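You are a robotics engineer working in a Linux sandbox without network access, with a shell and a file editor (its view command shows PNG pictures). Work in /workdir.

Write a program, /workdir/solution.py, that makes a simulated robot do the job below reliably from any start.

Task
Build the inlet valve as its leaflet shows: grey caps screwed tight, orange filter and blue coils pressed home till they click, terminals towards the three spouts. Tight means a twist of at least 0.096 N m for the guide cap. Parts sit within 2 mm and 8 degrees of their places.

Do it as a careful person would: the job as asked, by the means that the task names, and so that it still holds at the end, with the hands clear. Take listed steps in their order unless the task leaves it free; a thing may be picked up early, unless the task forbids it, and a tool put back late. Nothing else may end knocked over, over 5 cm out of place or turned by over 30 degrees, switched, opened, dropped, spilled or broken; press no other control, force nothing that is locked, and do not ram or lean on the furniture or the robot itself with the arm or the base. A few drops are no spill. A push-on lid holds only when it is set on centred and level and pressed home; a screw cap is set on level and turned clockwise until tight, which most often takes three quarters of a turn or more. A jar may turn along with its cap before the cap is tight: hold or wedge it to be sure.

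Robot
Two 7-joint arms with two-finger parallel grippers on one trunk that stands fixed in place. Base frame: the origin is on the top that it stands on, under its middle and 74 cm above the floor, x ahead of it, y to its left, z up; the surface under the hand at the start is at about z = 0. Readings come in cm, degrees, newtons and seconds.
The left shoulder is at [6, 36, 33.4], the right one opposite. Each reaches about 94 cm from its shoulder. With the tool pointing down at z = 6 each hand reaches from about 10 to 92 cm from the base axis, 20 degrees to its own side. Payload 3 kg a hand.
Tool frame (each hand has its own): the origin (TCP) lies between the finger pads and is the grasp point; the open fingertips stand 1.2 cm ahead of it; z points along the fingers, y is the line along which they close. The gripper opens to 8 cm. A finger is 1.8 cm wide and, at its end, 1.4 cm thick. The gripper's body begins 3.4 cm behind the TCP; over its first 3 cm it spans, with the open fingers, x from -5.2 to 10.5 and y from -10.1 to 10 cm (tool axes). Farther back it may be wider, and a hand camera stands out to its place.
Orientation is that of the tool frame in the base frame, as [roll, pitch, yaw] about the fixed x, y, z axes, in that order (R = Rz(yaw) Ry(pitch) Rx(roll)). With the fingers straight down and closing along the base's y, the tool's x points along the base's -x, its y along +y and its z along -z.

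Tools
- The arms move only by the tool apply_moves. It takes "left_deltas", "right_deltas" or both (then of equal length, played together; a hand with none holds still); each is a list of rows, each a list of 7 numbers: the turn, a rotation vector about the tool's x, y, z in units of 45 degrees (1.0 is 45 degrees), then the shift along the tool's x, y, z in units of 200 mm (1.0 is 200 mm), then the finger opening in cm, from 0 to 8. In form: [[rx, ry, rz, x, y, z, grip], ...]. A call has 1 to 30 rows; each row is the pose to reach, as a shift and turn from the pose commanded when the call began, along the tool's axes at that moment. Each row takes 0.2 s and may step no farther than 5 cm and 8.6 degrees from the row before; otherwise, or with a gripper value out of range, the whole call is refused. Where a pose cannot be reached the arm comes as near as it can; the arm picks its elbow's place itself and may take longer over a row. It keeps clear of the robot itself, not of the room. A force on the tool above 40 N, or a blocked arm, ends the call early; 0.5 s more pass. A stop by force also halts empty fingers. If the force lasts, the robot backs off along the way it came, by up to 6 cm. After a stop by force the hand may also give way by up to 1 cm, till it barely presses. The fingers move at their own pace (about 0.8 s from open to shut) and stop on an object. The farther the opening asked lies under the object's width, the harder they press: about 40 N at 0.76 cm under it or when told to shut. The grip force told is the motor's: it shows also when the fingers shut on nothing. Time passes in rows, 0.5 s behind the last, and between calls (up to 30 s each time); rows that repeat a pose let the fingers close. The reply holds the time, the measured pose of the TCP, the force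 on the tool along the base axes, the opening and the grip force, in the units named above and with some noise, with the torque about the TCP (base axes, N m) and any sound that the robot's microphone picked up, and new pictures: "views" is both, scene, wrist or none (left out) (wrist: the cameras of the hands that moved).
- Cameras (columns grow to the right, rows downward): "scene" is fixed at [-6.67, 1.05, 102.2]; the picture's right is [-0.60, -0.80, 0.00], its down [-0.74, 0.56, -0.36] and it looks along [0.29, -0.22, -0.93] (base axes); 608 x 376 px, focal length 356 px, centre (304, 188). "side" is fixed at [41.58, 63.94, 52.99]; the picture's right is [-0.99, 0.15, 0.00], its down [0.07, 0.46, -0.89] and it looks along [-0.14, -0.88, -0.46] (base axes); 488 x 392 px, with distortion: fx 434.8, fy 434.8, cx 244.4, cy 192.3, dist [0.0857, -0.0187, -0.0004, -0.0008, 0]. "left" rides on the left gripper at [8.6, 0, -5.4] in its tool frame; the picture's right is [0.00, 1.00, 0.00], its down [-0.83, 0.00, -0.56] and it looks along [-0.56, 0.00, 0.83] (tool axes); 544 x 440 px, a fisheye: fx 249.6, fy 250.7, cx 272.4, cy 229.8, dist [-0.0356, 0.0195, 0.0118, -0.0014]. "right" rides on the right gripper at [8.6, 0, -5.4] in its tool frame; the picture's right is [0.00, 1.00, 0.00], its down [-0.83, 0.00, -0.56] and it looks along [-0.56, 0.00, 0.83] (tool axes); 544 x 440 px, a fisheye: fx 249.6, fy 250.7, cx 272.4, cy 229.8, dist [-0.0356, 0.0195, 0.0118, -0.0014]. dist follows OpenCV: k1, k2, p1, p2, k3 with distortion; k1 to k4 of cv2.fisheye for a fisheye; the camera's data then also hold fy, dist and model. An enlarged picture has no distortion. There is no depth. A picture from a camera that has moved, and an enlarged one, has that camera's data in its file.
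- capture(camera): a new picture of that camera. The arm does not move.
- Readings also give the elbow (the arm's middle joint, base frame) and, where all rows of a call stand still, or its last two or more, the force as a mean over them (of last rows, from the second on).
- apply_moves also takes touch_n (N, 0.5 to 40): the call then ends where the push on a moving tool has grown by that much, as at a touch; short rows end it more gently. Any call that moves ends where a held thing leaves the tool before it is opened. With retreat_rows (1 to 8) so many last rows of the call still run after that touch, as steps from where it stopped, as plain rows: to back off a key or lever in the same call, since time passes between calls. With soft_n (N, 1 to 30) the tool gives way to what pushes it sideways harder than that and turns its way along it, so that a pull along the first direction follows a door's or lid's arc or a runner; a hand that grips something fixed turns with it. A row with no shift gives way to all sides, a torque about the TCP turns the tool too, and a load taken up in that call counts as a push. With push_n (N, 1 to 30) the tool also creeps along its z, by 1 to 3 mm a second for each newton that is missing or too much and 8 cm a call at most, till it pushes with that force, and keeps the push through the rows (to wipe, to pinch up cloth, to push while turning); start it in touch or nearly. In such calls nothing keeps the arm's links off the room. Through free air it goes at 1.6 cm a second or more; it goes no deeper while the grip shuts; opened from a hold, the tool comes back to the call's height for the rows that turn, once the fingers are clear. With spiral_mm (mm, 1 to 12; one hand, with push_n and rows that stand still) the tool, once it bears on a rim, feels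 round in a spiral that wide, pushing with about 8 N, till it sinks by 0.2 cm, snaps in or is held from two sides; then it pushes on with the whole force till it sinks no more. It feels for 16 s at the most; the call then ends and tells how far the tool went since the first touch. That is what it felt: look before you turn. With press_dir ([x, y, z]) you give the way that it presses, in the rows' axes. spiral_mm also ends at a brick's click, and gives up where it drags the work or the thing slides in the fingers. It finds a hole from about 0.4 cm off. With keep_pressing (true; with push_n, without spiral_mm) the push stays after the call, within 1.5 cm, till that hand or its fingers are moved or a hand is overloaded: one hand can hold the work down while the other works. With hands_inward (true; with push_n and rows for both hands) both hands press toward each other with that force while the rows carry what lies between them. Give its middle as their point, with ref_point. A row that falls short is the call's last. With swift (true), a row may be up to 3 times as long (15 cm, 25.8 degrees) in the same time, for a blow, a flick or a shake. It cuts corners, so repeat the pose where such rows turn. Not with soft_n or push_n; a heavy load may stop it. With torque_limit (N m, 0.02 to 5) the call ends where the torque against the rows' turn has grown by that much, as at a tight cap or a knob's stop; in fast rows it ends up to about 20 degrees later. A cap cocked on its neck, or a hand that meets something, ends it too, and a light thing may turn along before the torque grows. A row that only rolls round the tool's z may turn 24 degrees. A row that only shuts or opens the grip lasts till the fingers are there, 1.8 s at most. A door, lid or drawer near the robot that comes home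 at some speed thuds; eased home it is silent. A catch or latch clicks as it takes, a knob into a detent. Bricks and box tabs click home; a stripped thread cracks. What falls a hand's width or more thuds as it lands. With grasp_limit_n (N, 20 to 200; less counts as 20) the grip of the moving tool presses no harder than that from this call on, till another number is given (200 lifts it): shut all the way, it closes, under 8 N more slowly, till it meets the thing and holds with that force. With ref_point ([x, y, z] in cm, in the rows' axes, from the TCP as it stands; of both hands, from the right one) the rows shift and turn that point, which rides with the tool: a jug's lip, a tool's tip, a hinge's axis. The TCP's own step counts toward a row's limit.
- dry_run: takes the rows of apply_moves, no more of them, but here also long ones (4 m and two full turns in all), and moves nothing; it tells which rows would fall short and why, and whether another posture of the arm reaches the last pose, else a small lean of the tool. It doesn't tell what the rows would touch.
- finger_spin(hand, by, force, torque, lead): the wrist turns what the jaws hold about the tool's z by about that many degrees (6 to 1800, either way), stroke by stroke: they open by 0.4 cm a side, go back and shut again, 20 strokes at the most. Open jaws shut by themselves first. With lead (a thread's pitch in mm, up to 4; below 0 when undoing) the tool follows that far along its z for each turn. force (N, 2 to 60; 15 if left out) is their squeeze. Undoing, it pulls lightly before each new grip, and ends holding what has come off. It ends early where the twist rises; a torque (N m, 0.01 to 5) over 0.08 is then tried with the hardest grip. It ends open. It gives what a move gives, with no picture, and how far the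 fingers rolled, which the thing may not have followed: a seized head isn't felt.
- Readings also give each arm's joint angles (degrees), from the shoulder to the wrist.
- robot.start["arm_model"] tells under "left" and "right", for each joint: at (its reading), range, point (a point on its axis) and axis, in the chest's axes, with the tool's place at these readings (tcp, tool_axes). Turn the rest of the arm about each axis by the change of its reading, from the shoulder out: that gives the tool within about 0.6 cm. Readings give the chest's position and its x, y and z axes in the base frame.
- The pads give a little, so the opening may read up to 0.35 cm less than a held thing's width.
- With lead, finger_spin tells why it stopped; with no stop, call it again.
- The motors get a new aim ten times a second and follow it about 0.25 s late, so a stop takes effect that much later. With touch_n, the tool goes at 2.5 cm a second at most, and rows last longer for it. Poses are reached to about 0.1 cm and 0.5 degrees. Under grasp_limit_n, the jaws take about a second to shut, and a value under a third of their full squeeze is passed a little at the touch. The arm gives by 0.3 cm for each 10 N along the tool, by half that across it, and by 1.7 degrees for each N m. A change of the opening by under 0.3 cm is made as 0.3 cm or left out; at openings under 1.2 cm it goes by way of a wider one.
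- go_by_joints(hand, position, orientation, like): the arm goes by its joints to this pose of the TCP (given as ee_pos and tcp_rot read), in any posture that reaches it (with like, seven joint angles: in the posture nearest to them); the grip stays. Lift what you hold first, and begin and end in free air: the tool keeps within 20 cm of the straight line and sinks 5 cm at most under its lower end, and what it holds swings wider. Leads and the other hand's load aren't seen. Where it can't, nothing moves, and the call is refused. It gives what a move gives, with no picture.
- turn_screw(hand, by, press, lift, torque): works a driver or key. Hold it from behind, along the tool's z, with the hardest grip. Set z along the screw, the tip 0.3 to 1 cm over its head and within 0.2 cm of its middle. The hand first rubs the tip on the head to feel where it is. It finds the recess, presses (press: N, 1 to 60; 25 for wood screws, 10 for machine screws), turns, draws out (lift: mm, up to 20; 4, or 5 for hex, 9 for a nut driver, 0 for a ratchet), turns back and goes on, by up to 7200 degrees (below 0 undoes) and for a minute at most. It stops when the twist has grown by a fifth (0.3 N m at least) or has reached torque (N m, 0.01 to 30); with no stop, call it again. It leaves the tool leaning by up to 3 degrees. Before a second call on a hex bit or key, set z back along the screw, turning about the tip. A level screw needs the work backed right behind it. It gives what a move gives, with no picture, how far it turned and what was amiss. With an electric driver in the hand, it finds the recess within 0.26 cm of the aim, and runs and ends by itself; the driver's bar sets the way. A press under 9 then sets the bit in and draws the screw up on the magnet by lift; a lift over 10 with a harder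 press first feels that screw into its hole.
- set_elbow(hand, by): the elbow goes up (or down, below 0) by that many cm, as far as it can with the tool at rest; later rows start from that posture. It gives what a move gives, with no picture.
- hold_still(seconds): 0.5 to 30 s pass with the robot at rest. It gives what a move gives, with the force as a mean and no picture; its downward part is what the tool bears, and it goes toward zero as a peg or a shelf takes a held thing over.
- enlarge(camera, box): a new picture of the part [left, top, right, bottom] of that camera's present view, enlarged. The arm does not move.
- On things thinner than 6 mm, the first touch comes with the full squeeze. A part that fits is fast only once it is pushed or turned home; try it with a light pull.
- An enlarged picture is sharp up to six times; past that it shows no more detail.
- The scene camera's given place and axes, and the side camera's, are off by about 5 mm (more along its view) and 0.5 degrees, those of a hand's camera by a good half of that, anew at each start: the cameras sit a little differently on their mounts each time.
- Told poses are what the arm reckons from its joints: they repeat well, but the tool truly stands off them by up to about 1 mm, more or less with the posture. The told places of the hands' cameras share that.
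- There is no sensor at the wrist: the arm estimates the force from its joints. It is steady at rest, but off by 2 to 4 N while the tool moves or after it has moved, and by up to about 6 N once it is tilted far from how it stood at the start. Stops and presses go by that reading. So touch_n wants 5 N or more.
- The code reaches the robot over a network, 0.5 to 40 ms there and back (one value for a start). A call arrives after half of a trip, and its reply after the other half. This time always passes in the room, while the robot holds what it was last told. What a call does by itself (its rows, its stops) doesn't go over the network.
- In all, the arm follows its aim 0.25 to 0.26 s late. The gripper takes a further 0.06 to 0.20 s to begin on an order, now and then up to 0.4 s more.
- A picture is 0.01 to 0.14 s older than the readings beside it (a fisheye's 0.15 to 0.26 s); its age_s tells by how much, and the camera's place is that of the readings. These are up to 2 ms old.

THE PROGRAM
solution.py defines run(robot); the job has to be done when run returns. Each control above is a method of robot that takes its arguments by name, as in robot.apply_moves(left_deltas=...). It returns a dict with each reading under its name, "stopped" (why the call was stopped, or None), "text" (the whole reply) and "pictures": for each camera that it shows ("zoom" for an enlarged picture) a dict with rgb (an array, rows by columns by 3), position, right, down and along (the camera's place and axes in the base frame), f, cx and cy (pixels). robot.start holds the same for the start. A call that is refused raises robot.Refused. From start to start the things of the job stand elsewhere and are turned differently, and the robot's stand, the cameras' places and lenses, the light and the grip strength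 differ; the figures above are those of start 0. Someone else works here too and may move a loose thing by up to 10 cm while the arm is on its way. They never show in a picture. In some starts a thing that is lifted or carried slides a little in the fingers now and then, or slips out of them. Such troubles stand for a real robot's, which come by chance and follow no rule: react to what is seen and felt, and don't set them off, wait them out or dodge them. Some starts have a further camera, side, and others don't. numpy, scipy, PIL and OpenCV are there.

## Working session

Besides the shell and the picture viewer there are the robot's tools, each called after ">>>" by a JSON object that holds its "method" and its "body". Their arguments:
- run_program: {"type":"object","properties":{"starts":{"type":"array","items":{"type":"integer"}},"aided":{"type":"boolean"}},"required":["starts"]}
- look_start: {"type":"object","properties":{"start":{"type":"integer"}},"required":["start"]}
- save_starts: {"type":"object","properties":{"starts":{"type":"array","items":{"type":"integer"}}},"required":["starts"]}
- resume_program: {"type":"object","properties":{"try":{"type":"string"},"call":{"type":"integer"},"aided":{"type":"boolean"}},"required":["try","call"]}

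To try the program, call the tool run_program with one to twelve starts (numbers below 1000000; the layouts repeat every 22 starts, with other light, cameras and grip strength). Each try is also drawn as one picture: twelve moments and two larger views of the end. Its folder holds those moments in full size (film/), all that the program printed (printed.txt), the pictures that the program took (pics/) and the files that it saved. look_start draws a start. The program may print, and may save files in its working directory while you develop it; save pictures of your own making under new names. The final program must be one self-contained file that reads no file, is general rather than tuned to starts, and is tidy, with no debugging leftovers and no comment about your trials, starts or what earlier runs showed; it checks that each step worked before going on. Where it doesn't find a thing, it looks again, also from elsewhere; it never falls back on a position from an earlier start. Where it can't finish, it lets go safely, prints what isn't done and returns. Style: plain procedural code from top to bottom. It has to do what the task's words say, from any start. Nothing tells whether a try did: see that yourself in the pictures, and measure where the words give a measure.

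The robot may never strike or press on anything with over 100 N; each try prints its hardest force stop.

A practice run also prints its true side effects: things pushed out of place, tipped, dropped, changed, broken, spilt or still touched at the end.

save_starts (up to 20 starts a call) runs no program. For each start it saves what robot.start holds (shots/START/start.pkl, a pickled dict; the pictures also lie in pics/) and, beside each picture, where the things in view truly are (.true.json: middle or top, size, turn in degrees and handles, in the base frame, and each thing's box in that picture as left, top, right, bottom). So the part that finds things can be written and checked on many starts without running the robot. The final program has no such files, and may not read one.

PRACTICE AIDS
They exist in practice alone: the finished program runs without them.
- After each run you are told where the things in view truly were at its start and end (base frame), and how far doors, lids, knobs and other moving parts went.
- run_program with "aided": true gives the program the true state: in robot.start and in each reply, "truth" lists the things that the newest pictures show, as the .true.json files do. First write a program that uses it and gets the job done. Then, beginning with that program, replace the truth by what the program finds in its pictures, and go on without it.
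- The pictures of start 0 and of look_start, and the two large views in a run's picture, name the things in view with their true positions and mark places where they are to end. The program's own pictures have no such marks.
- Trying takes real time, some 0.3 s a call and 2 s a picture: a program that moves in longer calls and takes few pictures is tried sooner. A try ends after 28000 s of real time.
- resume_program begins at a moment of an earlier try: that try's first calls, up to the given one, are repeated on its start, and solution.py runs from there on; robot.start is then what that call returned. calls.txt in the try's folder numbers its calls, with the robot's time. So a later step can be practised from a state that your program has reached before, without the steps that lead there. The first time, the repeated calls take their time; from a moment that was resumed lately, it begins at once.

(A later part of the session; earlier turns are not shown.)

```bash
cd /workdir; cat src/g_work.py
```

```text
# ---------------------------------------------------------------- taking a part and setting it down

NEARBY = [(0, 0)] + [(0.3, yaw) for yaw in range(0, 360, 90)]


def look_at(hand, part):
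    """Finds a loose part again from close by; one that is gone is forgotten."""
    kind, place = part["kind"], middle(part)
    view = close_view(hand, place, RADII[kind] + 2)
    if part["floor"]:
        score, part["pose"] = 1.0, best_fit(view, part, [turn(Z, yaw)[:3, 0] * far for far, yaw in NEARBY], ON_BENCH)[1]
    else:
        score, part["pose"] = search(view, kind, place, 1.5)
    share = fit([view], part, ON_BENCH if tilt_of(part) < 1 else (0.3, 0.3, 0.1, 4, 4, 8))
    if score < 0.5 or share < 0.4:
        forget(part)
        bench["last seen"] = place
        raise Trouble(f"a {kind} is no longer where it was")


def grips_part(hand, width):
    return 0.3 * width < now[hand + "_opening"] < width + 0.4 and now[hand + "_gripper_force"] > 1


def go_in(act):
    """Takes the hand along an act's way to the pose over its goal."""
    travel(act["hand"], act["posture"])
    for frame in act["way"][1:-1]:
        move(act["hand"], frame)


def withdraw(hand, height):
    """Lifts the hand, gently at first."""
    move(hand, raised(tool(hand), 2), pace=1.0, touch_n=15)
    rise(hand, height)


def go_out(act):
    """Takes the hand back along the way by which it came."""
    withdraw(act["hand"], act["way"][-2][2, 3])
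    for frame in act["way"][-3::-1]:
        move(act["hand"], frame)


def take(plan):
    """Goes to a part, looks at it and lifts it, unless it turns out to need another plan."""
    hand, part = plan["hand"], plan["part"]
    set_opening(hand, plan["opening"])
    go_in(plan)
    look_at(hand, part)
    grasp = grasp_of(part, plan["hold"], *plan["manner"])
    if (grasp is None or norm(spin_of(inv(plan["goal"]) @ grasp["goal"])) > 20
            or angle_between(grasp["inside"][:3, 2], plan["inside"][:3, 2]) > 20 or add_room(grasp) == np.inf):
        return
    goal = grasp["goal"]
    if grasp["opening"] != plan["opening"]:
        set_opening(hand, grasp["opening"])
    move(hand, raised(goal, tool(hand)[2, 3] - goal[2, 3]))
    lower(hand, raised(goal, 3))
    lower(hand, goal)
    set_opening(hand, 0.0, grasp_limit_n=20 if part["kind"] == "diaphragm" else 200)
    if not grips_part(hand, grasp["width"]):
        set_opening(hand, grasp["opening"])
        raise Trouble(f"the fingers did not close on the {part['kind']}")
    missed = (inv(tool(hand)) @ goal)[:3, 3] * (1, 0, 1)
    held.update(hand=hand, kind=part["kind"], width=grasp["width"], inside=pose(missed) @ grasp["inside"],
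                fits=plan["fits"] and grasp["fits"], misses=0, moves=part.get("moves", 0) + 1)
    forget(part)
    go_out(plan)
    look_at_held()


def check_grip():
    hand, kind = held["hand"], held["kind"]
    if not grips_part(hand, held["width"]):
        bench["last seen"] = tool(hand)[:3, 3]
        held.clear()
        raise Trouble(f"the {kind} has left the fingers")


def look_at_held():
    """Sees whether the part is still in the fingers, and whether it has slid in them."""
    let_settle()
    check_grip()
    hand, kind = held["hand"], held["kind"]
    frame = tool(hand)
    squashed = frame @ np.diag([1, now[hand + "_opening"] / held["width"] if kind == "diaphragm" else 1, 1, 1])
    part = dict(kind=kind, pose=squashed @ held["inside"])
    view = close_view(hand, middle(part), RADII[kind] + 0.8)
    across = unit(np.cross(frame[:3, 1], middle(part) - camera_of(view)[:3, 3]))
    share, seen = best_fit(view, part, [across * slide for slide in (0, 0.25, -0.25, 0.5, -0.5)],
                           (0.12, 0.03, 0.12, 0.5, 3, 0.5), axes=frame[:3, :3])
    seen = inv(squashed) @ seen
    slide = (carry(seen, MIDDLES[kind]) - carry(held["inside"], MIDDLES[kind])) * (1, 0, 1)
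    swivel = spin_of(seen @ inv(held["inside"]))[1]
    if share > 0.4 and (abs(dot(frame[:3, :3] @ slide, across)) > 0.13 or abs(swivel) > 3):
        centre = pose(carry(held["inside"], MIDDLES[kind]))
        held["inside"] = pose(slide) @ centre @ turn(Y, swivel) @ inv(centre) @ held["inside"]


def ease_off(hand):
    """Takes back the push with which the hand bears on something."""
    push = now[hand + "_force"][2]
    if push > 4:
        back = steps_between(tool(hand), raised(tool(hand), 0.035 * (push - 2)), 0.3, 8)
        command("apply_moves", **rows_for(hand, back))


def let_go():
    """Opens the fingers, and returns the part's kind and pose."""
    hand = held["hand"]
    part = dict(kind=held["kind"], pose=tool(hand) @ held["inside"])
    ease_off(hand)
    set_opening(hand, held["width"] + RELEASE)
    held.clear()
    return part


def set_down():
    """Stands the held part on a free spot of the bench."""
    act = plan_put_down()
    if act is None:
        raise Trouble(f"there is no room to set the {held['kind']} down")
    hand, goal = act["hand"], act["goal"]
    go_in(act)
    lower(hand, raised(goal, 2))
    look_at_held()
    glide(hand, raised(goal, -0.3), pace=0.15, touch_n=6)
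    width, moves = held["width"], held["moves"]
    part = let_go()
    things.append(dict(settled(part["kind"], part["pose"]), moves=moves))
    set_opening(hand, min(8.0, max(width + 2, 2 * HALVES[part["kind"]][1] + 1)))
    move(hand, tool(hand) @ pose(-2 * Z), pace=1.0)
    go_out(act)


# ---------------------------------------------------------------- fitting a part

TWIST = 0.15  # in N m, at which a cap is taken to be tight; 0.096 is asked for
PITCH = 2  # of a cap's thread, in mm
LEAST_TURN, MOST_TURN = 270, 1080  # that a cap takes till it is tight


def check_fitted(hand, part):
    """Looks whether a fitted part is in the pose that it should have; one that has snapped in is surely there."""
    kind, home, centre = part["kind"], part["pose"], middle(part)
    share = fit([close_view(hand, centre, RADII[kind] + 1)], part, (0.08, 0.08, 0.3, 4, 4, 4),
                widths=(0.25, 0.15, 0.1, 0.06, 0.04, 0.03))
    if share < (0.55 if kind == "diaphragm" else 0.4) and not FITS[kind]["push"]:
        forget(part)
        raise Trouble(f"a {kind} is not at its place")
    if share > 0.55 and (norm(middle(part) - centre) > 0.3 or norm(spin_of(inv(home) @ part["pose"])) > 7):
        del part["place"]
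        raise Trouble(f"a {kind} does not sit right")
    part["pose"] = home


def seen_shift(hand, place):
    """How far from its reckoned position a place of the valve is seen to be; what belongs under it is checked."""
    kind, x, y = place
    under = part_at(({"plunger": "diaphragm", "cap": "plunger", "coil": "cap"}.get(kind), x, y))
    if kind in ("plunger", "cap") and not part_at(place):
        check_fitted(hand, under)
    guide = under if kind in ("plunger", "coil") else all_of("valve")[0]
    reckoned, target = guide["pose"], home_of(place)[:3, 3]
    share = fit([close_view(hand, target, 2.8)], guide, (0.15, 0.15, 0.05, 0.1, 0.1, 0.1))
    shift, guide["pose"] = carry(guide["pose"] @ inv(reckoned), target) - target, reckoned
    if share < 0.3:
        raise Trouble(f"the place for the {kind} does not look as it should")
    return pose(shift)


def snapped():
    return any("snap" in sound or "click" in sound for sound in heard)


def press_home(hand, goal, kind):
    """Lowers the held part till it touches, feels for the hole if it is on the rim, pushes, and tells if it is in."""
    entry, rest, push = (FITS[kind][name] for name in ("entry", "rest", "push"))

    def left():
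        return tool(hand)[2, 3] - goal[2, 3] - rest

    lower(hand, raised(goal, entry + 0.6))
    heard.clear()
    glide(hand, raised(goal, -0.3), pace=0.12, touch_n=6)
    for width in (3, 5):
        if left() > 0.22 and not snapped():
            stand(hand, 3, push_n=10, spiral_mm=width)
    if left() > 0.22 or not push:
        return left() <= 0.22
    for force in (push, 30):
        if not snapped():
            stand(hand, 8, push_n=force)
    return snapped()


def stroke(hand, cap, way):
    """Gives a cap a part of a turn, clockwise if way is 1, and tells whether its twist has stopped the fingers."""
    start = tool(hand)
    reply = command("finger_spin", hand=hand, by=way * STROKE, force=60, torque=TWIST, lead=way * PITCH)
    cap["turned"] += way * abs(reply["fingers rolled"])
    set_opening(hand, max(now[hand + "_opening"], 1.8))
    move(hand, start)
    return "torque" in (reply["stopped"] or "") or "too hard" in (reply["stopped"] or "")


def tighten(hand, cap):
    """Turns a cap till it is tight, or till the arm needs another posture. One that jams at once is undone."""
    while not cap["tight"] and cap["turned"] < MOST_TURN:
        cap["tight"] = stroke(hand, cap, 1)
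        if not glided(hand, joints_of(hand)[None], tool(hand), tool(hand) @ turn(Z, STROKE + 20))[1][0]:
            break
    if cap["tight"] and cap["turned"] < LEAST_TURN:
        for _ in range(LEAST_TURN // STROKE + 1):
            stroke(hand, cap, -1)
        del cap["place"]
        raise Trouble("the cap jams on its thread")
    if not cap["tight"] and cap["turned"] >= MOST_TURN:
        del cap["place"]
        raise Trouble("the cap turns and does not get tight")


def return_to(cap):
    """Takes the fingers to a cap that is on its thread but not tight, and goes on turning it."""
    hand, grip = usable[0], grasp_of(cap, 0, 0)
    act = plan_fitting(hand, grip, cap["place"], [thing for thing in things if thing is not cap])
    if act is None:
        raise Trouble("there is no way to get at a cap")
    set_opening(hand, grip["width"] + 1.4)
    travel(hand, act["posture"])
    goal = seen_shift(hand, cap["place"]) @ act["goal"]
    move(hand, act["way"][1])
    lower(hand, raised(goal, 3))
    lower(hand, raised(goal, 0.2))
    tighten(hand, cap)
    withdraw(hand, act["way"][1][2, 3])


def insert(place):
    """Fits the held part at its place."""
    hand, kind = held["hand"], held["kind"]
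    act = plan_fitting(hand, held, place, things)
    if act is None or held["misses"] > 1:
        held["fits"] = False
        return
    travel(hand, act["posture"])
    home, over = seen_shift(hand, place) @ act["home"], act["way"][1]
    move(hand, over)
    held["misses"] += 1
    lower(hand, raised(home @ inv(held["inside"]), FITS[kind]["entry"] + 1.2))
    look_at_held()
    if not press_home(hand, home @ inv(held["inside"]), kind):
        raise Trouble(f"the {kind} does not go in")
    check_grip()
    let_go()
    part = dict(kind=kind, pose=home, floor=home[2, 3], place=place, turned=0, tight=kind != "cap")
    things.append(part)
    if kind == "cap":
        tighten(hand, part)
    withdraw(hand, over[2, 3])
    if kind != "cap":
        check_fitted(hand, part)
    part["pose"] = home_of(place) @ turn(Z, spin_of(inv(home_of(place)) @ home)[2])


# ---------------------------------------------------------------- the job

MOST_STEPS = 120
MOST_TROUBLES = 10


def endangered_parts():
    """The parts that the growing valve would put out of reach."""
    parts = [part for kind in FITS for part in loose(kind) if not part.get("safe")]
    for part in parts:
        part["safe"] = bool(when_due(part["kind"], plan_fetch, [part]))
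    return [part for part in parts if not part["safe"]]


def plan_to_free(parts):
    """A grasp of one of these parts to set it out anew, or else of a part that is in the way of one."""
    around = [part for kind in FITS for part in loose(kind) if any(0 < norm(middle(part) - middle(one)) < 12 for one in parts)]
    return plan_fetch(parts) or plan_fetch(parts, stretched=True) or plan_fetch(around)


def next_step(place):
    """Does the next thing that is needed to fill a place."""
    slack_caps = [cap for cap in all_of("cap") if "place" in cap and not cap["tight"]]
    if slack_caps:
        return_to(slack_caps[0])
        return
    if held:
        if held["fits"] and held["kind"] == place[0]:
            insert(place)
        else:
            set_down()
        return
    for kind in FITS:
        if len(all_of(kind)) < COUNTS[kind]:
            look_for(kind)
    due = [part for part in loose(place[0]) if part["floor"] > 2] or loose(place[0])
    plan = place == PLACES[0] and plan_to_free(endangered_parts()) or plan_direct(due, place) or plan_to_free(due)
    if plan is None:
        for part in due:
            forget(part)
        raise Trouble(f"there is no way to take a {place[0]}")
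    take(plan)


def recover():
    """After a trouble: notes a part that has left the fingers, lets go of one that is fast, and lifts the hands."""
    command("hold_still", seconds=1)
    if held and not grips_part(held["hand"], held["width"]):
        bench["last seen"] = tool(held["hand"])[:3, 3]
        held.clear()
    for hand in HANDS:
        for _ in range(2):
            if tool(hand)[2, 3] < HOVERS[-1] - 1:
                stopped = glide(hand, raised(tool(hand), HOVERS[-1] - tool(hand)[2, 3]), pace=1.0, touch_n=15)["stopped"]
                if stopped and held.get("hand") == hand:
                    part = let_go()
                    things.append(dict(part, floor=part["pose"][2, 3]))


def build():
    troubles = 0
    for _ in range(MOST_STEPS):
        place = next_place()
        if place is None or troubles > MOST_TROUBLES:
            return
        try:
            next_step(place)
        except Trouble as trouble:
            print(trouble)
            troubles += 1
            recover()


def finish():
    build()
    if held:
        set_down()
    for hand in HANDS:
        swing(hand, PARKED)


def run(given_robot):
    global robot
    robot = given_robot
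    now.update(robot.start, settled=True)
    for hand in HANDS:
        asked[hand], mount[hand] = 8.0, np.eye(4)
        lenses[hand] = view_of(robot.start["pictures"][hand], hand)
    try:
        for hand in HANDS:
            rise(hand, 38)
        take_stock()
        choose_builder()
        finish()
    except Trouble as trouble:
        print(trouble)
    missing = [place[0] for place in PLACES if not part_at(place)]
    print("Not fitted: " + ", ".join(missing) if missing else "The valve is built.")
```

```bash
cd /workdir; cat src/a_geometry.py
```

```text
"""Builds the inlet valve: filter, diaphragms, plungers, guide caps, coils.

Lengths are in cm and angles in degrees. A pose is a 4 x 4 matrix in the base frame. A thing is a
dict with its kind and its pose; its own frame has the origin in the middle of its underside and z
along its axis. The program maps the bench with the hand cameras, finds each part, stands it up
where that is needed, carries it to the valve, feels it into place and looks at the result.
"""
import heapq
from functools import lru_cache
from itertools import islice, product

import cv2
import numpy as np
from numpy.linalg import inv, norm
from scipy import ndimage
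from scipy.sparse.csgraph import dijkstra
from scipy.spatial.distance import cdist
from scipy.spatial.transform import Rotation

# ---------------------------------------------------------------- the robot

HANDS = ("left", "right")
SHOULDER = {"left": np.array([6.0, 36.0, 33.4]), "right": np.array([6.0, -36.0, 33.4])}
MIRROR = {"left": -1.0, "right": 1.0}
LIMITS = np.array([[-164, 164], [-99, 99], [-164, 164], [6, 174], [-164, 164], [-33, 179], [-209, 119]], float)
LINK_OFFSET = (0, 0, 0, 8.25, -8.25, 0, 8.8)
LINK_LENGTH = (0, 0, 31.6, 0, 38.4, 0, 0)
LINK_TWIST = (0, -1, 1, 1, -1, 1, 1)
TOOL_LENGTH = 20.7
CAMERA = np.array([8.6, 0.0, -5.4])  # in the tool frame
CAMERA_SLANT = 34.3  # of its view to the fingers
PARKED = np.array([0.0, -25.0, 0.0, 100.0, 0.0, 90.0, 0.0])

# Balls that cover an arm: link, centre in the link's frame, radius. The hand's come last.
ARM_BALLS = [
    (0, 0, -7, 0, 6), (0, 0, -3, 0, 6), (0, 0, 0, -11, 6), (0, 0, 0, -17, 6),
    (1, 0, 0, 3, 6), (1, 0, 0, 7, 6), (1, 0, -11, 0, 6), (1, 0, -17, 0, 6),
    (2, 0, 0, -5, 6), (2, 0, 0, -10, 6), (2, 8.25, 6, 0, 6), (2, 8.25, 2, 0, 6),
    (3, 0, 0, 2, 6), (3, 0, 0, 6, 6), (3, -8.25, 10, 0, 6), (3, -7, 5.5, 0, 6),
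    (4, 0, 0, -22, 6), (4, 0, 5, -18, 5), (4, 0, 8, -13, 4), (4, 0, 9, -7, 4), (4, 0, 4.5, 0, 5.5),
    (4, 0, 8, 0, 5), (5, 0, 0, -0.5, 5.2), (5, 8.8, 3.5, 0, 4.8), (5, 8.8, -1.5, 0, 4.8),
    (6, 0, 0, -13.5, 4.7), (6, 0, 5.5, -12.5, 3.2), (6, 0, -5.5, -12.5, 3.2)]
HAND_BALLS = [(6, 0, y, z, 3.1) for y in (-7.5, -3.75, 0, 3.75, 7.5) for z in (-5.7, -8.2)] + [
    (6, -3.2, 0, -7.5, 2.8), (6, 8.9, 0, -6.5, 2.1), (6, 5, 0, -8.5, 1.5),
    (6, 0, -4.5, -1, 2.4), (6, 0, 4.5, -1, 2.4), (6, 0, 0, 1.1, 2.3)]
BALLS = np.array(ARM_BALLS + HAND_BALLS, float)
BALL_LINK = BALLS[:, 0].astype(int)
OF_HAND = np.arange(len(BALLS)) >= len(ARM_BALLS)
BALL_PAIRS = np.nonzero((BALL_LINK[None] - BALL_LINK[:, None] >= 4)
                        | (OF_HAND[None] & (np.arange(len(BALLS)) < 19)[:, None]))

# ---------------------------------------------------------------- shapes

# A solid is an upright prism: centre x, y, half sides x, y, corner radius, bore radius, foot, top, colour.
# A ROUGH one only stands for the room that something takes up: its edges are not looked for.
PLAIN, GREY, DARK, LIGHT, ORANGE, BLUE, WOOD, BENCH, ROUGH = range(9)


def drum(radius, foot, top, colour=PLAIN, bore=0.0, x=0.0, y=0.0):
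    return x, y, 0, 0, radius, bore, foot, top, colour


def block(xs, ys, zs, colour=PLAIN, corner=0.0, bore=0.0):
    return (np.mean(xs), np.mean(ys), np.ptp(xs) / 2 - corner, np.ptp(ys) / 2 - corner, corner, bore,
            min(zs), max(zs), colour)


SEATS = (5.2, 0.0, -5.2)
INLET = 5.6
SHAPES = {kind: np.array(solids, float) for kind, solids in {
    "filter": [drum(0.95, 0, 1.3), drum(1.2, 1.3, 1.5, ORANGE),
               block((-0.75, 0.75), (-0.2, 0.2), (1.5, 2.8), ORANGE)],
    "diaphragm": [drum(1.2, 0, 0.3, DARK), drum(0.6, 0.3, 1.3, LIGHT, bore=0.42)],
    "plunger": [drum(0.35, 0, 2.6), drum(0.235, 2.6, 3.2)],
    "cap": [drum(1.79, 0, 0.95, GREY, bore=1.5), drum(1.79, 0.95, 1.2, GREY), drum(1.1, 1.2, 1.8, GREY),
            drum(0.575, 1.8, 4.65, GREY)],
    "coil": [block((-0.75, 0.75), (-1.62, 1.62), (0, 2.8), LIGHT, bore=0.6),
             block((-1.4, 1.4), (-1.5, 1.5), (0.12, 2.68), BLUE, corner=0.3, bore=0.6),
             block((1.4, 1.9), (-1.1, 1.1), (1.2, 2.37), BLUE),
             block((1.9, 2.8), (0.23, 0.87), (1.76, 1.84)), block((1.9, 2.8), (-0.87, -0.23), (1.76, 1.84))],
    "rack": [block((-6, 6), (-1.6, 1.6), (0, 1.0), WOOD)],
    "valve": [block((-5.1, 7.93), (-10.82, 10.82), (0, 1.02), LIGHT),
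              block((-0.72, 0.72), (-8, 8), (1, 2.51)), block((0, INLET - 1.1), (-0.72, 0.72), (1, 2.51)),
              drum(1.33, 1, 4.34, bore=1.0, x=INLET)]
    + [block((-1, 1), (8 * side, 10.6 * side), (1, 2.9), ROUGH) for side in (-1, 1)]
    + [solid for y in SEATS for solid in (
        drum(1.7, 1, 2.9, y=y), drum(1.43, 2.9, 3.58, bore=1.23, y=y), drum(0.36, 3.12, 3.13, DARK, y=y),
        block((-4.3, -1.5), (y - 0.55, y + 0.55), (1.3, 2.5), ROUGH))],
    "stand": [block((-11, 7.5), (-4.5, 4.5), (0, 12), corner=2)]
    + [solid for y in (-36, 36) for solid in (
        drum(7.4, 0, 4, x=6, y=y), drum(0, 6.7, 14, x=6, y=y),
        block((-10, 5), (y - 9.8, y + 9.8), (0, 3), corner=1),
        block((-9, 5), (y - 7.5, y + 7.5), (3, 12), corner=3))],
}.items()}
STAND_MARGINS = np.array([2.0] + [1.0, 10.15, 1.0, 1.5] * 2)  # that the robot keeps from the solids of its stand
CAMERA_POLE = np.array([[0.0, 0.0, 10.0], [-20.0, 0.0, 85.0]])


def hand_solids(opening):
    """The gripper in its tool frame; the two fingertips come first."""
    half = opening / 2
    fingers = [block((-x, x), (side * (half + inner), side * (half + outer)), zs)
               for x, inner, outer, zs in ((0.88, 0, 1.45, (-0.55, 1.2)), (0.95, 0.75, 2.05, (-1.4, -0.55)),
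                                           (1.05, 0.75, 2.65, (-3.4, -1.4))) for side in (-1, 1)]
    return np.array(fingers + [block((-2.6, 2.6), (-10.2, 10.2), (-10.3, -3.4), corner=1),
                               block((-5.2, -2.6), (-2.5, 2.5), (-10, -4.6)),
                               block((7.2, 9.7), (-1.3, 1.3), (-7.8, -5.2)),
                               block((9.7, 10.6), (-1.3, 1.3), (-7.8, -6.2)),
                               block((2.6, 6.8), (-0.6, 0.6), (-10.3, -6))])


# ---------------------------------------------------------------- what is known at present

X, Y, Z = np.eye(3)
robot = None
now = {}  # the latest readings
asked = {}  # the opening asked of each hand
refused = {hand: [] for hand in HANDS}  # postures that the robot would not go to or on from
heard = []  # the sounds that the microphone has picked up
held = {}  # the part that a hand holds, with its pose in the tool frame
lenses = {}  # a first picture of each hand's camera, for its data
mount = {}  # how far each hand's camera sits off its told place
bench_tint = {}  # the colour of the bench in each hand's camera
things = []  # the valve, the rack and the parts that lie about or are fitted
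bench = {}  # the map: the walls, and whatever else stands on the bench
usable = []  # the hands whose cameras are calibrated; the first one builds the valve


class Trouble(Exception):
    """A step that did not work out and may be tried again."""


# ---------------------------------------------------------------- geometry

def dot(a, b):
    return (a * b).sum(-1)


def unit(v):
    return v / (norm(v, axis=-1, keepdims=True) + 1e-12)


def angle_between(a, b):
    return np.degrees(np.arccos(np.clip(dot(unit(a), unit(b)), -1, 1)))


def heading(direction):
    return np.degrees(np.arctan2(direction[1], direction[0]))


def pose(place=(0, 0, 0), axes=np.eye(3)):
    result = np.eye(4)
    result[:3, :3], result[:3, 3] = axes, place
    return result


def turn(axis, degrees):
    return pose(axes=Rotation.from_rotvec(axis * degrees, degrees=True).as_matrix())


def spin_of(change):
    return Rotation.from_matrix(change[:3, :3]).as_rotvec(degrees=True)


def carry(frame, points):
    return np.asarray(points) @ frame[:3, :3].T + frame[:3, 3]


def raised(frame, height):
    return pose(height * Z) @ frame


def pointing_down(yaw, lean=0.0):
    """The tool's attitude with its camera towards yaw; a lean above zero lowers the camera."""
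    return turn(Z, yaw) @ turn(X, 180) @ turn(Y, -lean)


def distances(solids, points):
    """The signed distance of each point to each solid."""
    off = points[..., None, :2] - solids[:, :2]
    out = np.abs(off) - solids[:, 2:4]
    ox, oy = out[..., 0], out[..., 1]
    side = np.hypot(np.maximum(ox, 0), np.maximum(oy, 0)) + np.minimum(np.maximum(ox, oy), 0) - solids[:, 4]
    side = np.where(solids[:, 5] > 0, np.maximum(side, solids[:, 5] - np.hypot(off[..., 0], off[..., 1])), side)
    up = np.maximum(solids[:, 6] - points[..., None, 2], points[..., None, 2] - solids[:, 7])
    return np.hypot(np.maximum(side, 0), np.maximum(up, 0)) + np.minimum(np.maximum(side, up), 0)


def edges_of(solids, spacing):
    """Points along the edges of solids, each with the edge's direction."""
    rows = []
    for x, y, hx, hy, radius, bore, foot, top, _ in solids:
        rim = []
        for r, ax, ay in ((radius, hx, hy), (bore, 0, 0)):
            count = 4 * int(np.ceil(np.pi * r / 2 / spacing))
            for a in (np.arange(count) + 0.5) * 2 * np.pi / max(count, 1):
                c, s = np.cos(a), np.sin(a)
                rim.append((r * c + ax * np.sign(c), r * s + ay * np.sign(s), -s, c))
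        for side in (-1, 1):
            rim += [(t, side * (hy + radius), 1, 0) for t in spread(-hx, hx, spacing)]
            rim += [(side * (hx + radius), t, 0, 1) for t in spread(-hy, hy, spacing)]
        rows += [(x + u, y + v, z, du, dv, 0) for u, v, du, dv in rim for z in (foot, top)]
        if radius == 0:
            rows += [(x + u, y + v, z, 0, 0, 1) for u in (-hx, hx) for v in (-hy, hy)
                     for z in spread(foot, top, spacing)]
    return np.array(rows)


def spread(low, high, spacing):
    count = int(np.ceil((high - low) / spacing))
    return low + (np.arange(count) + 0.5) * (high - low) / max(count, 1)


def corners_of(solids):
    return np.array([(x + u * (hx + 0.7 * r), y + v * (hy + 0.7 * r), z) for x, y, hx, hy, r, _, foot, top, _ in solids
                     for u in (-1, 1) for v in (-1, 1) for z in (foot, top)])


HULLS = {kind: np.vstack([edges_of(solids, 0.5)[:, :3], corners_of(solids)]) for kind, solids in SHAPES.items()}
MIDDLES = {kind: (hull.min(0) + hull.max(0)) / 2 for kind, hull in HULLS.items()}
HALVES = {kind: np.ptp(hull, axis=0) / 2 for kind, hull in HULLS.items()}
RADII = {kind: norm(hull - MIDDLES[kind], axis=1).max() for kind, hull in HULLS.items()}


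def middle(thing):
    return carry(thing["pose"], MIDDLES[thing["kind"]])


def resting(kind, attitude, place, floor=0.0):
    """The pose of a part in this attitude that touches the floor, its middle over place."""
    centre = carry(attitude, MIDDLES[kind])
    return pose((place[0] - centre[0], place[1] - centre[1], floor - carry(attitude, HULLS[kind])[:, 2].min())) @ attitude


def tilt_of(thing):
    return angle_between(thing["pose"][:3, 2], Z)


# ---------------------------------------------------------------- kinematics

LINKS = np.array([pose(offset * X) @ turn(X, 90 * twist) @ pose(length * Z)
                  for offset, twist, length in zip(LINK_OFFSET, LINK_TWIST, LINK_LENGTH)])


def joint_signs(hand):
    m = MIRROR[hand]
    return np.array([m, 1, m, -1, m, -1, m])


def link_frames(hand, joints):
    """Axes and origins of the seven links for each posture; the last is the tool's."""
    angles = np.radians(np.atleast_2d(joints) * joint_signs(hand) + [0, 0, 0, 0, 0, 180, 180])
    turns = np.zeros((len(angles), 7, 4, 4)) + np.eye(4)
    turns[..., 0, 0] = turns[..., 1, 1] = np.cos(angles)
    turns[..., 1, 0], turns[..., 0, 1] = np.sin(angles), -np.sin(angles)
    frames = LINKS @ turns
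    for j in range(1, 7):
        frames[:, j] = frames[:, j - 1] @ frames[:, j]
    frames[:, 6, :, 3] += TOOL_LENGTH * frames[:, 6, :, 2]
    return frames[..., :3, :3], frames[..., :3, 3] + SHOULDER[hand]


def tool_at(hand, joints):
    axes, origins = link_frames(hand, joints)
    return pose(origins[0, 6], axes[0, 6])


def postures(hand, goal):
    """The postures that reach a pose, for all settings of the last joint in steps."""
    last = np.tile(np.arange(LIMITS[6, 0] + 2, LIMITS[6, 1], 5.0), 4)
    wrist_side = np.repeat([1, 1, -1, -1], len(last) // 4)
    shoulder_side = np.repeat([1, -1, 1, -1], len(last) // 4)
    t7 = np.radians(MIRROR[hand] * last + 180)[:, None]
    x6, y6 = np.cos(t7) * goal[:3, 0] - np.sin(t7) * goal[:3, 1], -goal[:3, 2]
    span = goal[:3, 3] + TOOL_LENGTH * y6 - LINK_OFFSET[6] * x6 - SHOULDER[hand]
    length = norm(span, axis=1)
    upper, fore = np.hypot(LINK_LENGTH[2], LINK_OFFSET[3]), np.hypot(LINK_LENGTH[4], LINK_OFFSET[3])
    upper_bend, fore_bend = np.arctan2(LINK_OFFSET[3], LINK_LENGTH[2]), np.arctan2(LINK_OFFSET[3], LINK_LENGTH[4])
    with np.errstate(invalid="ignore"):
        t4 = np.arccos((upper ** 2 + fore ** 2 - length ** 2) / (2 * upper * fore)) - np.pi - upper_bend - fore_bend
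        beta = np.arccos((fore ** 2 + length ** 2 - upper ** 2) / (2 * fore * length)) + fore_bend
        dx, dy = dot(span, x6), dot(span, y6)
        t6 = np.pi / 2 - np.arctan2(dy, dx) - wrist_side * np.arccos(length * np.cos(beta) / np.hypot(dx, dy))
    s6, c6, s4, c4 = (f(t)[:, None] for t in (t6, t4) for f in (np.sin, np.cos))
    z5, x5 = s6 * x6 + c6 * y6, c6 * x6 - s6 * y6
    x4 = -unit(span - dot(span, z5)[:, None] * z5)
    z4 = np.cross(x4, z5)
    z3, x3 = s4 * x4 + c4 * z5, c4 * x4 - s4 * z5
    angles = np.stack([np.arctan2(shoulder_side * z3[:, 1], shoulder_side * z3[:, 0]),
                       shoulder_side * np.arccos(np.clip(z3[:, 2], -1, 1)),
                       np.arctan2(-shoulder_side * z4[:, 2], -shoulder_side * x3[:, 2]), t4,
                       np.arctan2(-dot(x5, z4), dot(x5, x4)), t6 - np.pi, t7[:, 0]], 1)
    joints = (np.degrees(angles) * joint_signs(hand) + 180) % 360 - 180
    joints[:, 6] = last
    return joints[leeway(joints) > 0]


def leeway(joints):
    """How far the tightest joint is from the end of its range."""
    return np.minimum(joints - LIMITS[:, 0], LIMITS[:, 1] - joints).min(-1)


def jacobians(hand, axes, origins):
    """How the tool moves for each joint; a radian of its turn counts as 20 cm."""
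    spins = axes[..., 2] * joint_signs(hand)[:, None]
    return np.concatenate([np.cross(spins, origins[:, 6:] - origins), 20 * spins], -1)


def follow(hand, joints, goal):
    """Where postures end when the tool goes straight to a pose nearby, and how far each falls short."""
    for _ in range(4):
        axes, origins = link_frames(hand, joints)
        spin = np.cross(axes[:, 6].transpose(0, 2, 1), goal[:3, :3].T).sum(1) / 2
        short = np.hstack([goal[:3, 3] - origins[:, 6], 20 * spin])
        rates = jacobians(hand, axes, origins)
        step = rates @ np.linalg.solve(rates.transpose(0, 2, 1) @ rates + 0.5 * np.eye(6), short[..., None])
        joints = joints + np.degrees(np.clip(step[..., 0], -0.3, 0.3))
    return joints, norm(short, axis=1)


def tool(hand):
    return pose(now[hand + "_ee_pos"], Rotation.from_euler("xyz", now[hand + "_tcp_rot"], degrees=True).as_matrix())


def joints_of(hand):
    return np.array(now[hand + "_joint angles"], float)


def other(hand):
    return HANDS[1 - HANDS.index(hand)]
```

```bash
cd /workdir; cat src/b_motion.py
```

```text
# ---------------------------------------------------------------- clearance

MAP_CORNER = np.array([-15.0, -100.0, 0.0])
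MAP_CELLS = (106, 150, 45)  # of 1 cm each
TALLEST = 28  # what is taken to stand wherever the bench top has not been seen
HOVER = 14.0  # the height of the TCP between two steps
HOVERS = (HOVER, 12.0)  # the lower one is for where the wrist can't bend enough
SWING_MARGINS = np.array([2, 5.2, 0, 2.1, 0, 0, 2.1, 0])  # by how much a swing needs wider gaps than a glide


def free_space(points):
    """How far points are from the walls and from the foreign things on the bench."""
    cells = np.moveaxis(points - MAP_CORNER, -1, 0)
    mapped = ndimage.map_coordinates(bench["distance"], cells, order=1, mode="nearest")
    return np.minimum(mapped, np.minimum(points[..., 1] - bench["side wall"], bench["far wall"] - points[..., 0]))


def balls_at(hand, joints):
    axes, origins = link_frames(hand, joints)
    return origins[:, BALL_LINK] + np.einsum("nkij,kj->nki", axes[:, BALL_LINK], BALLS[:, 1:4])


def arm_gaps(hand, joints, other_joints):
    """For each posture: the arm's gaps to itself, to the other arm, to the camera pole, to the stand, to the
    room and to the postures that were refused, then the hand's gaps to the stand and to the room."""
    centres, radii = balls_at(hand, joints), BALLS[:, 4]
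    first, second = BALL_PAIRS
    own = norm(centres[:, first] - centres[:, second], axis=-1) - radii[first] - radii[second]
    partner = cdist(centres.reshape(-1, 3), balls_at(other(hand), other_joints)[0]) - radii - 0.8
    pole = CAMERA_POLE[1] - CAMERA_POLE[0]
    along = np.clip(dot(centres - CAMERA_POLE[0], pole) / dot(pole, pole), 0, 1)
    pole = norm(centres - CAMERA_POLE[0] - along[..., None] * pole, axis=-1) - 5.5
    drums = [drum(RADII[thing["kind"]], 0, top_of(thing), PLAIN, 0, *middle(thing)[:2]) for thing in things]
    room, stand = np.minimum(free_space(centres) - 1.0 * ~OF_HAND, centres[..., 2]), np.full(pole.shape, 30.0)
    low = (centres[..., 2] < 24) & (BALL_LINK >= 2)
    near = distances(np.vstack([SHAPES["stand"]] + drums), centres[low])
    stand[low] = (near[:, :len(STAND_MARGINS)] - STAND_MARGINS).min(-1) + 0.9
    room[low] = np.minimum(room[low], near[:, len(STAND_MARGINS):].min(-1, initial=np.inf))
    unlike = np.abs((np.atleast_2d(joints)[:, None] - np.reshape(refused[hand], (-1, 7))) / (4, 4, 4, 4, 4, 4, 20))
    arm = (BALL_LINK >= 2) & ~OF_HAND
    gaps = [own, partner.min(-1).reshape(pole.shape) - radii, pole - radii, (stand - radii)[:, arm], (room - radii)[:, arm],
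            unlike.max(-1) - 2, (stand - radii)[:, OF_HAND], (room - radii)[:, OF_HAND]]
    return np.column_stack([gap.min(1, initial=30) for gap in gaps])


def top_of(thing):
    return (HULLS[thing["kind"]] @ thing["pose"][2, :3]).max() + thing["pose"][2, 3]


@lru_cache(maxsize=None)
def hand_model(opening):
    """The gripper's solids, its body with a margin, and points on their edges."""
    solids = hand_solids(opening)
    solids[6:, 2:4] += 0.25
    solids[6:, 6:8] += (-0.25, 0.25)
    return solids, np.vstack([edges_of(solids[:6], 0.6)[:, :3], corners_of(solids), edges_of(solids[6:], 1.2)[:, :3]])


def gap_between(solids, points, frame, thing):
    """How near a body, given by solids and points in its own frame, comes to a thing; 2 cm at the most."""
    kind = thing["kind"]
    change = inv(thing["pose"]) @ frame
    local = carry(change, points)
    near = local[(np.abs(local - MIDDLES[kind]) < HALVES[kind] + 2).all(1)]
    back = carry(inv(change), HULLS[kind])
    back = back[((back > points.min(0) - 2) & (back < points.max(0) + 2)).all(1)]
    return min(distances(SHAPES[kind], near).min(initial=2), distances(solids, back).min(initial=2))


def hand_gap(frame, opening, obstacles):
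    """How near the gripper comes to the room and to these things on its way down to a pose."""
    solids, points = hand_model(round(opening, 1))
    placed = carry(frame, points)
    if placed[:, 2].min() < 0.1:
        return -1.0
    gap = min(free_space(placed).min() - 0.3, 2 * (distances(SHAPES["stand"], placed) - STAND_MARGINS).min())
    for thing in obstacles:
        if gap > 0 and norm(middle(thing) - frame[:3, 3]) < RADII[thing["kind"]] + 15:
            gap = min([gap] + [gap_between(solids, points, raised(frame, up), thing) for up in (0, 1)])
    return gap


# ---------------------------------------------------------------- planning the arm's way

def steps_between(start, goal, shift, degrees):
    """Poses along the straight way, each within a shift and a turn of the one before."""
    move, spin = goal[:3, 3] - start[:3, 3], spin_of(inv(start) @ goal)
    count = int(max(1, np.ceil(norm(move) / shift), np.ceil(norm(spin) / degrees)))
    return [pose(move * k / count) @ start @ turn(spin, k / count) for k in range(1, count + 1)]


def glided(hand, joints, start, goal):
    """Where postures end after a glide from one pose to another, and which of them get there."""
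    good = np.ones(len(joints), bool)
    for frame in steps_between(start, goal, 8, 25):
        joints, short = follow(hand, joints, frame)
        good &= (short < 0.05) & (leeway(joints) > 1.5)
    return joints, good


def reach(hand, way):
    """The cost and the posture in which to begin a pass along straight lines through these poses.

    The hand's own room at poses down among the things is left to a closer check.
    """
    joints = postures(hand, way[0])
    joints = joints[leeway(joints) > 3]
    passed = [joints[::1 + len(joints) // 30]]
    for start, goal in zip(way, way[1:]):
        joints, good = glided(hand, passed[-1], start, goal)
        passed = [joints[good] for joints in passed + [joints]]
    if not len(passed[0]):
        return np.inf, None
    passed = np.array(passed)
    gaps = np.array([arm_gaps(hand, joints, PARKED) for joints in passed])
    gaps[[False] + [frame[2, 3] < 8.5 for frame in way[1:]], :, -2:] = 30
    swing_gaps = gaps[0] - SWING_MARGINS
    agility = np.linalg.svd(jacobians(hand, *link_frames(hand, passed.reshape(-1, 7))), compute_uv=False)[:, -1]
    cost = (np.abs(passed[0] - joints_of(hand)).max(1) / 120 + 4 * (swing_gaps.min(1) < 0.6)
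            + np.maximum(0, 5 - np.minimum(gaps.min(0), swing_gaps)[:, :-2].min(1)) ** 2 / 5
            + np.maximum(0, 15 - leeway(passed).min(0)) ** 2 / 60
            + np.maximum(0, 7 - agility.reshape(len(passed), -1).min(0)) ** 2 / 5)
    cost[gaps.min((0, 2)) < 0.6] = np.inf
    return cost.min(), passed[0, cost.argmin()]


def change_cost(hand):
    """The cost of having to park the other arm first."""
    return 1.5 if np.abs(joints_of(other(hand)) - PARKED).max() > 8 else 0.0


def cheapest(acts, *checks):
    """The act that costs about the least. Each check adds its cost, and is made only where it may matter."""
    queue = sorted((act["cost"] + change_cost(act["hand"]), 0, number * 0.618 % 1, number) for number, act in enumerate(acts))
    best, worth_trying = None, np.inf
    while queue and queue[0][0] < worth_trying:
        cost, passed, order, number = heapq.heappop(queue)
        more = checks[passed](acts[number])
        acts[number]["cost"] += more
        worth_trying -= 0.05 if passed else 0
        if passed + 1 < len(checks):
            heapq.heappush(queue, (cost + more - 0.5, passed + 1, order, number))
        elif cost + more < np.inf and (best is None or cost + more < best[0]):
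            best = cost + more, acts[number]
            worth_trying = min(worth_trying, cost + more - 0.5)


def add_way(act, ways):
    """Gives an act the best of these ways, each with its cost, and the posture to begin it in."""
    least, ends = np.inf, postures(act["hand"], ways[0][1][-1])
    if len(ends) and (arm_gaps(act["hand"], ends, PARKED)[:, :-2].min(1) > 0.3).any():
        for cost, way in sorted(ways, key=lambda choice: choice[0]):
            more, posture = reach(act["hand"], way) if cost + 2 < least else (np.inf, None)
            if cost + more < least:
                least = cost + more
                act.update(way=way, posture=posture)
    return least


def add_descent(act):
    """Plans the way down to a goal on the bench; near a shoulder the hand may have to glide in from outside."""
    goal = act["goal"]
    outward = min(((goal[:3, 3] - shoulder) * (1, 1, 0) for shoulder in SHOULDER.values()), key=norm)
    ways = [((HOVER - height) / 3, [raised(goal, height - goal[2, 3]), goal]) for height in (*HOVERS, 9)]
    if norm(outward) < 30:
        ways += [(cost + 1.5, [pose(9 * unit(outward)) @ way[0], *way]) for cost, way in ways]
        ways += [(4, [pose(far * unit(outward) + 2 * Z) @ raised(goal, 5), raised(goal, 5), goal]) for far in (3, 6)]
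        ways += [(4, [raised(goal, 4.5), goal])]
    return add_way(act, ways)


def add_sighting(act):
    """Plans the way down to a goal on the valve, by a pose from which the camera sees the target steeply."""
    goal, ways = act["goal"], []
    for height in HOVERS:
        over = raised(goal, height - goal[2, 3])
        sight = act["target"] - carry(over, CAMERA)
        for slant in np.radians([6, 18, 31]):
            ray = goal[:3, :3] @ (-np.sin(slant), 0, np.cos(slant))
            way = [pose(sight - ray * sight[2] / ray[2]) @ over, over, goal] + act.get("after", [])
            ways.append((2 * slant + (HOVER - height) / 4, way))
    return add_way(act, ways)


def joint_line(start, goal):
    return np.linspace(start, goal, int(np.abs(goal - start).max() / 3) + 2)


def route(hand, goal, margin):
    """Postures through which the arm can swing from where it is to the goal posture, or None."""
    ends, resting_arm = np.array([joints_of(hand), goal]), joints_of(other(hand))
    end_gaps = arm_gaps(hand, ends, resting_arm)

    def clear(joints):
        away = np.abs(joints[:, None] - ends).max(-1)
        wanted = np.minimum(margin + SWING_MARGINS, (end_gaps - 0.3 + 0.05 * away[..., None]).min(1))
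        return (arm_gaps(hand, joints, resting_arm) >= wanted).all(1) & ((leeway(joints) > 3) | (away.min(1) < 9))

    if clear(joint_line(*ends)).all():
        return [goal]
    stops = [PARKED[None], (PARKED + ends) / 2]
    for joints in ends[:, None]:
        for _ in range(5):
            joints = follow(hand, joints, raised(tool_at(hand, joints), 7))[0]
            stops.append(joints)
    stops = np.vstack(stops)
    chance = np.random.default_rng()
    for scatter in (20, 45):
        share = chance.random((200, 1))
        mixed = share * chance.choice(stops, 200) + (1 - share) * chance.choice(stops, 200)
        stops = np.vstack([stops, np.clip(mixed + chance.normal(0, scatter, mixed.shape), *(LIMITS + (8, -8)).T)])
    stops = np.vstack([ends, stops[clear(stops)]])
    cost = np.abs(stops[:, None] - stops).max(-1) + norm(stops[:, None] - stops, axis=-1) / 2 + 30
    checked = set()
    for _ in range(1500):
        towards = dijkstra(cost, indices=1, return_predecessors=True)[1]
        if towards[0] < 0:
            break
        path = [0]
        while path[-1] != 1:
            path.append(towards[path[-1]])
        for leg in zip(path, path[1:]):
            if leg not in checked and not clear(joint_line(*stops[list(leg)])).all():
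                cost[leg] = cost[leg[::-1]] = 0
                break
            checked.add(leg)
        else:
            return list(stops[path[1:]])
    return None


def short_legs(hand, start, goal):
    """Splits a swing into legs on which the tool neither strays far from the straight line nor sinks."""
    places = link_frames(hand, joint_line(start, goal))[1][:, 6]
    stray = norm(places - np.linspace(places[0], places[-1], len(places)), axis=1).max()
    if stray < 15 and places[:, 2].min() > min(places[0, 2], places[-1, 2]) - 3:
        return [goal]
    half = (start + goal) / 2
    return short_legs(hand, start, half) + short_legs(hand, half, goal)


# ---------------------------------------------------------------- moving

def command(name, **arguments):
    try:
        reply = getattr(robot, name)(**arguments)
    except robot.Refused as refusal:
        raise Trouble(f"{name} was refused: {refusal}")
    now.update(reply, settled=name in ("hold_still", "capture", "enlarge"))
    heard.extend(line for line in reply["text"].splitlines() if line.startswith("heard"))
    return reply


def rows_for(hand, frames):
    changes = [inv(tool(hand)) @ frame for frame in frames]
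    return {hand + "_deltas": [[*map(float, spin_of(change) / 45), *map(float, change[:3, 3] / 20), float(asked[hand])]
                               for change in changes]}


def glide(hand, goal, pace=3.0, **options):
    """Takes the tool straight to a pose, pace cm a row."""
    pace = max(pace, norm(goal[:3, 3] - tool(hand)[:3, 3]) / 29)
    reply = command("apply_moves", **rows_for(hand, steps_between(tool(hand), goal, pace, 8)), **options)
    if not reply["stopped"] and norm(goal[:3, 3] - tool(hand)[:3, 3]) > 0.8:
        refused[hand].extend([joints_of(hand), follow(hand, joints_of(hand)[None], goal)[0][0]])
        raise Trouble(f"the {hand} hand does not get to where it should")
    return reply


def move(hand, goal, **options):
    """A glide that is to meet nothing."""
    if glide(hand, goal, **options)["stopped"]:
        raise Trouble(f"the {hand} hand was {now['stopped']}")


def lower(hand, goal):
    """A glide down among the things, which ends at a light touch."""
    move(hand, goal, pace=1.0, touch_n=8)


def stand(hand, rows, **options):
    """Rows that keep the pose, for the fingers or for a push."""
    return command("apply_moves", **rows_for(hand, [tool(hand)] * rows), **options)


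def set_opening(hand, opening, **options):
    asked[hand] = opening
    return stand(hand, 1, **options)


def rise(hand, height):
    if tool(hand)[2, 3] < height - 0.5:
        move(hand, raised(tool(hand), height - tool(hand)[2, 3]))


def go_by_joints(hand, joints):
    frame = tool_at(hand, joints)
    angles = Rotation.from_matrix(frame[:3, :3]).as_euler("xyz", degrees=True)
    return command("go_by_joints", hand=hand, position=frame[:3, 3].tolist(), orientation=angles.tolist(),
                   like=joints.tolist())


def swing_leg(hand, start, stop):
    """Goes from one posture to the next, by halves or by a glide if need be; tells whether it kept to the plan."""
    try:
        stopped = go_by_joints(hand, stop)["stopped"]
    except Trouble:
        if np.abs(stop - start).max() > 15:
            return swing_leg(hand, start, (start + stop) / 2) and swing_leg(hand, (start + stop) / 2, stop)
        stopped = glide(hand, tool_at(hand, stop))["stopped"]
    if stopped:
        refused[hand].append(joints_of(hand))
        go_by_joints(hand, start)
        raise Trouble(f"the {hand} arm was {stopped}")
    return norm(balls_at(hand, stop) - balls_at(hand, joints_of(hand)), axis=-1).max() < 8


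def swing(hand, goal):
    """Takes the arm to a posture by its joints."""
    for _ in range(4):
        if np.abs(joints_of(hand) - goal).max() < 1:
            return
        stops = route(hand, goal, 2.5) or route(hand, goal, 1.2) or route(hand, goal, 0.5)
        if stops is None:
            break
        stops = [end for leg in zip([joints_of(hand)] + stops, stops) for end in short_legs(hand, *leg)]
        if all(swing_leg(hand, *leg) for leg in zip([joints_of(hand)] + stops, stops)):
            return
    if goal is not PARKED:
        refused[hand].append(goal)
    raise Trouble(f"the {hand} arm finds no way to the posture planned")


def travel(hand, goal):
    """Parks the other arm and takes this one to a posture."""
    if change_cost(hand):
        swing(other(hand), PARKED)
    swing(hand, goal)
```

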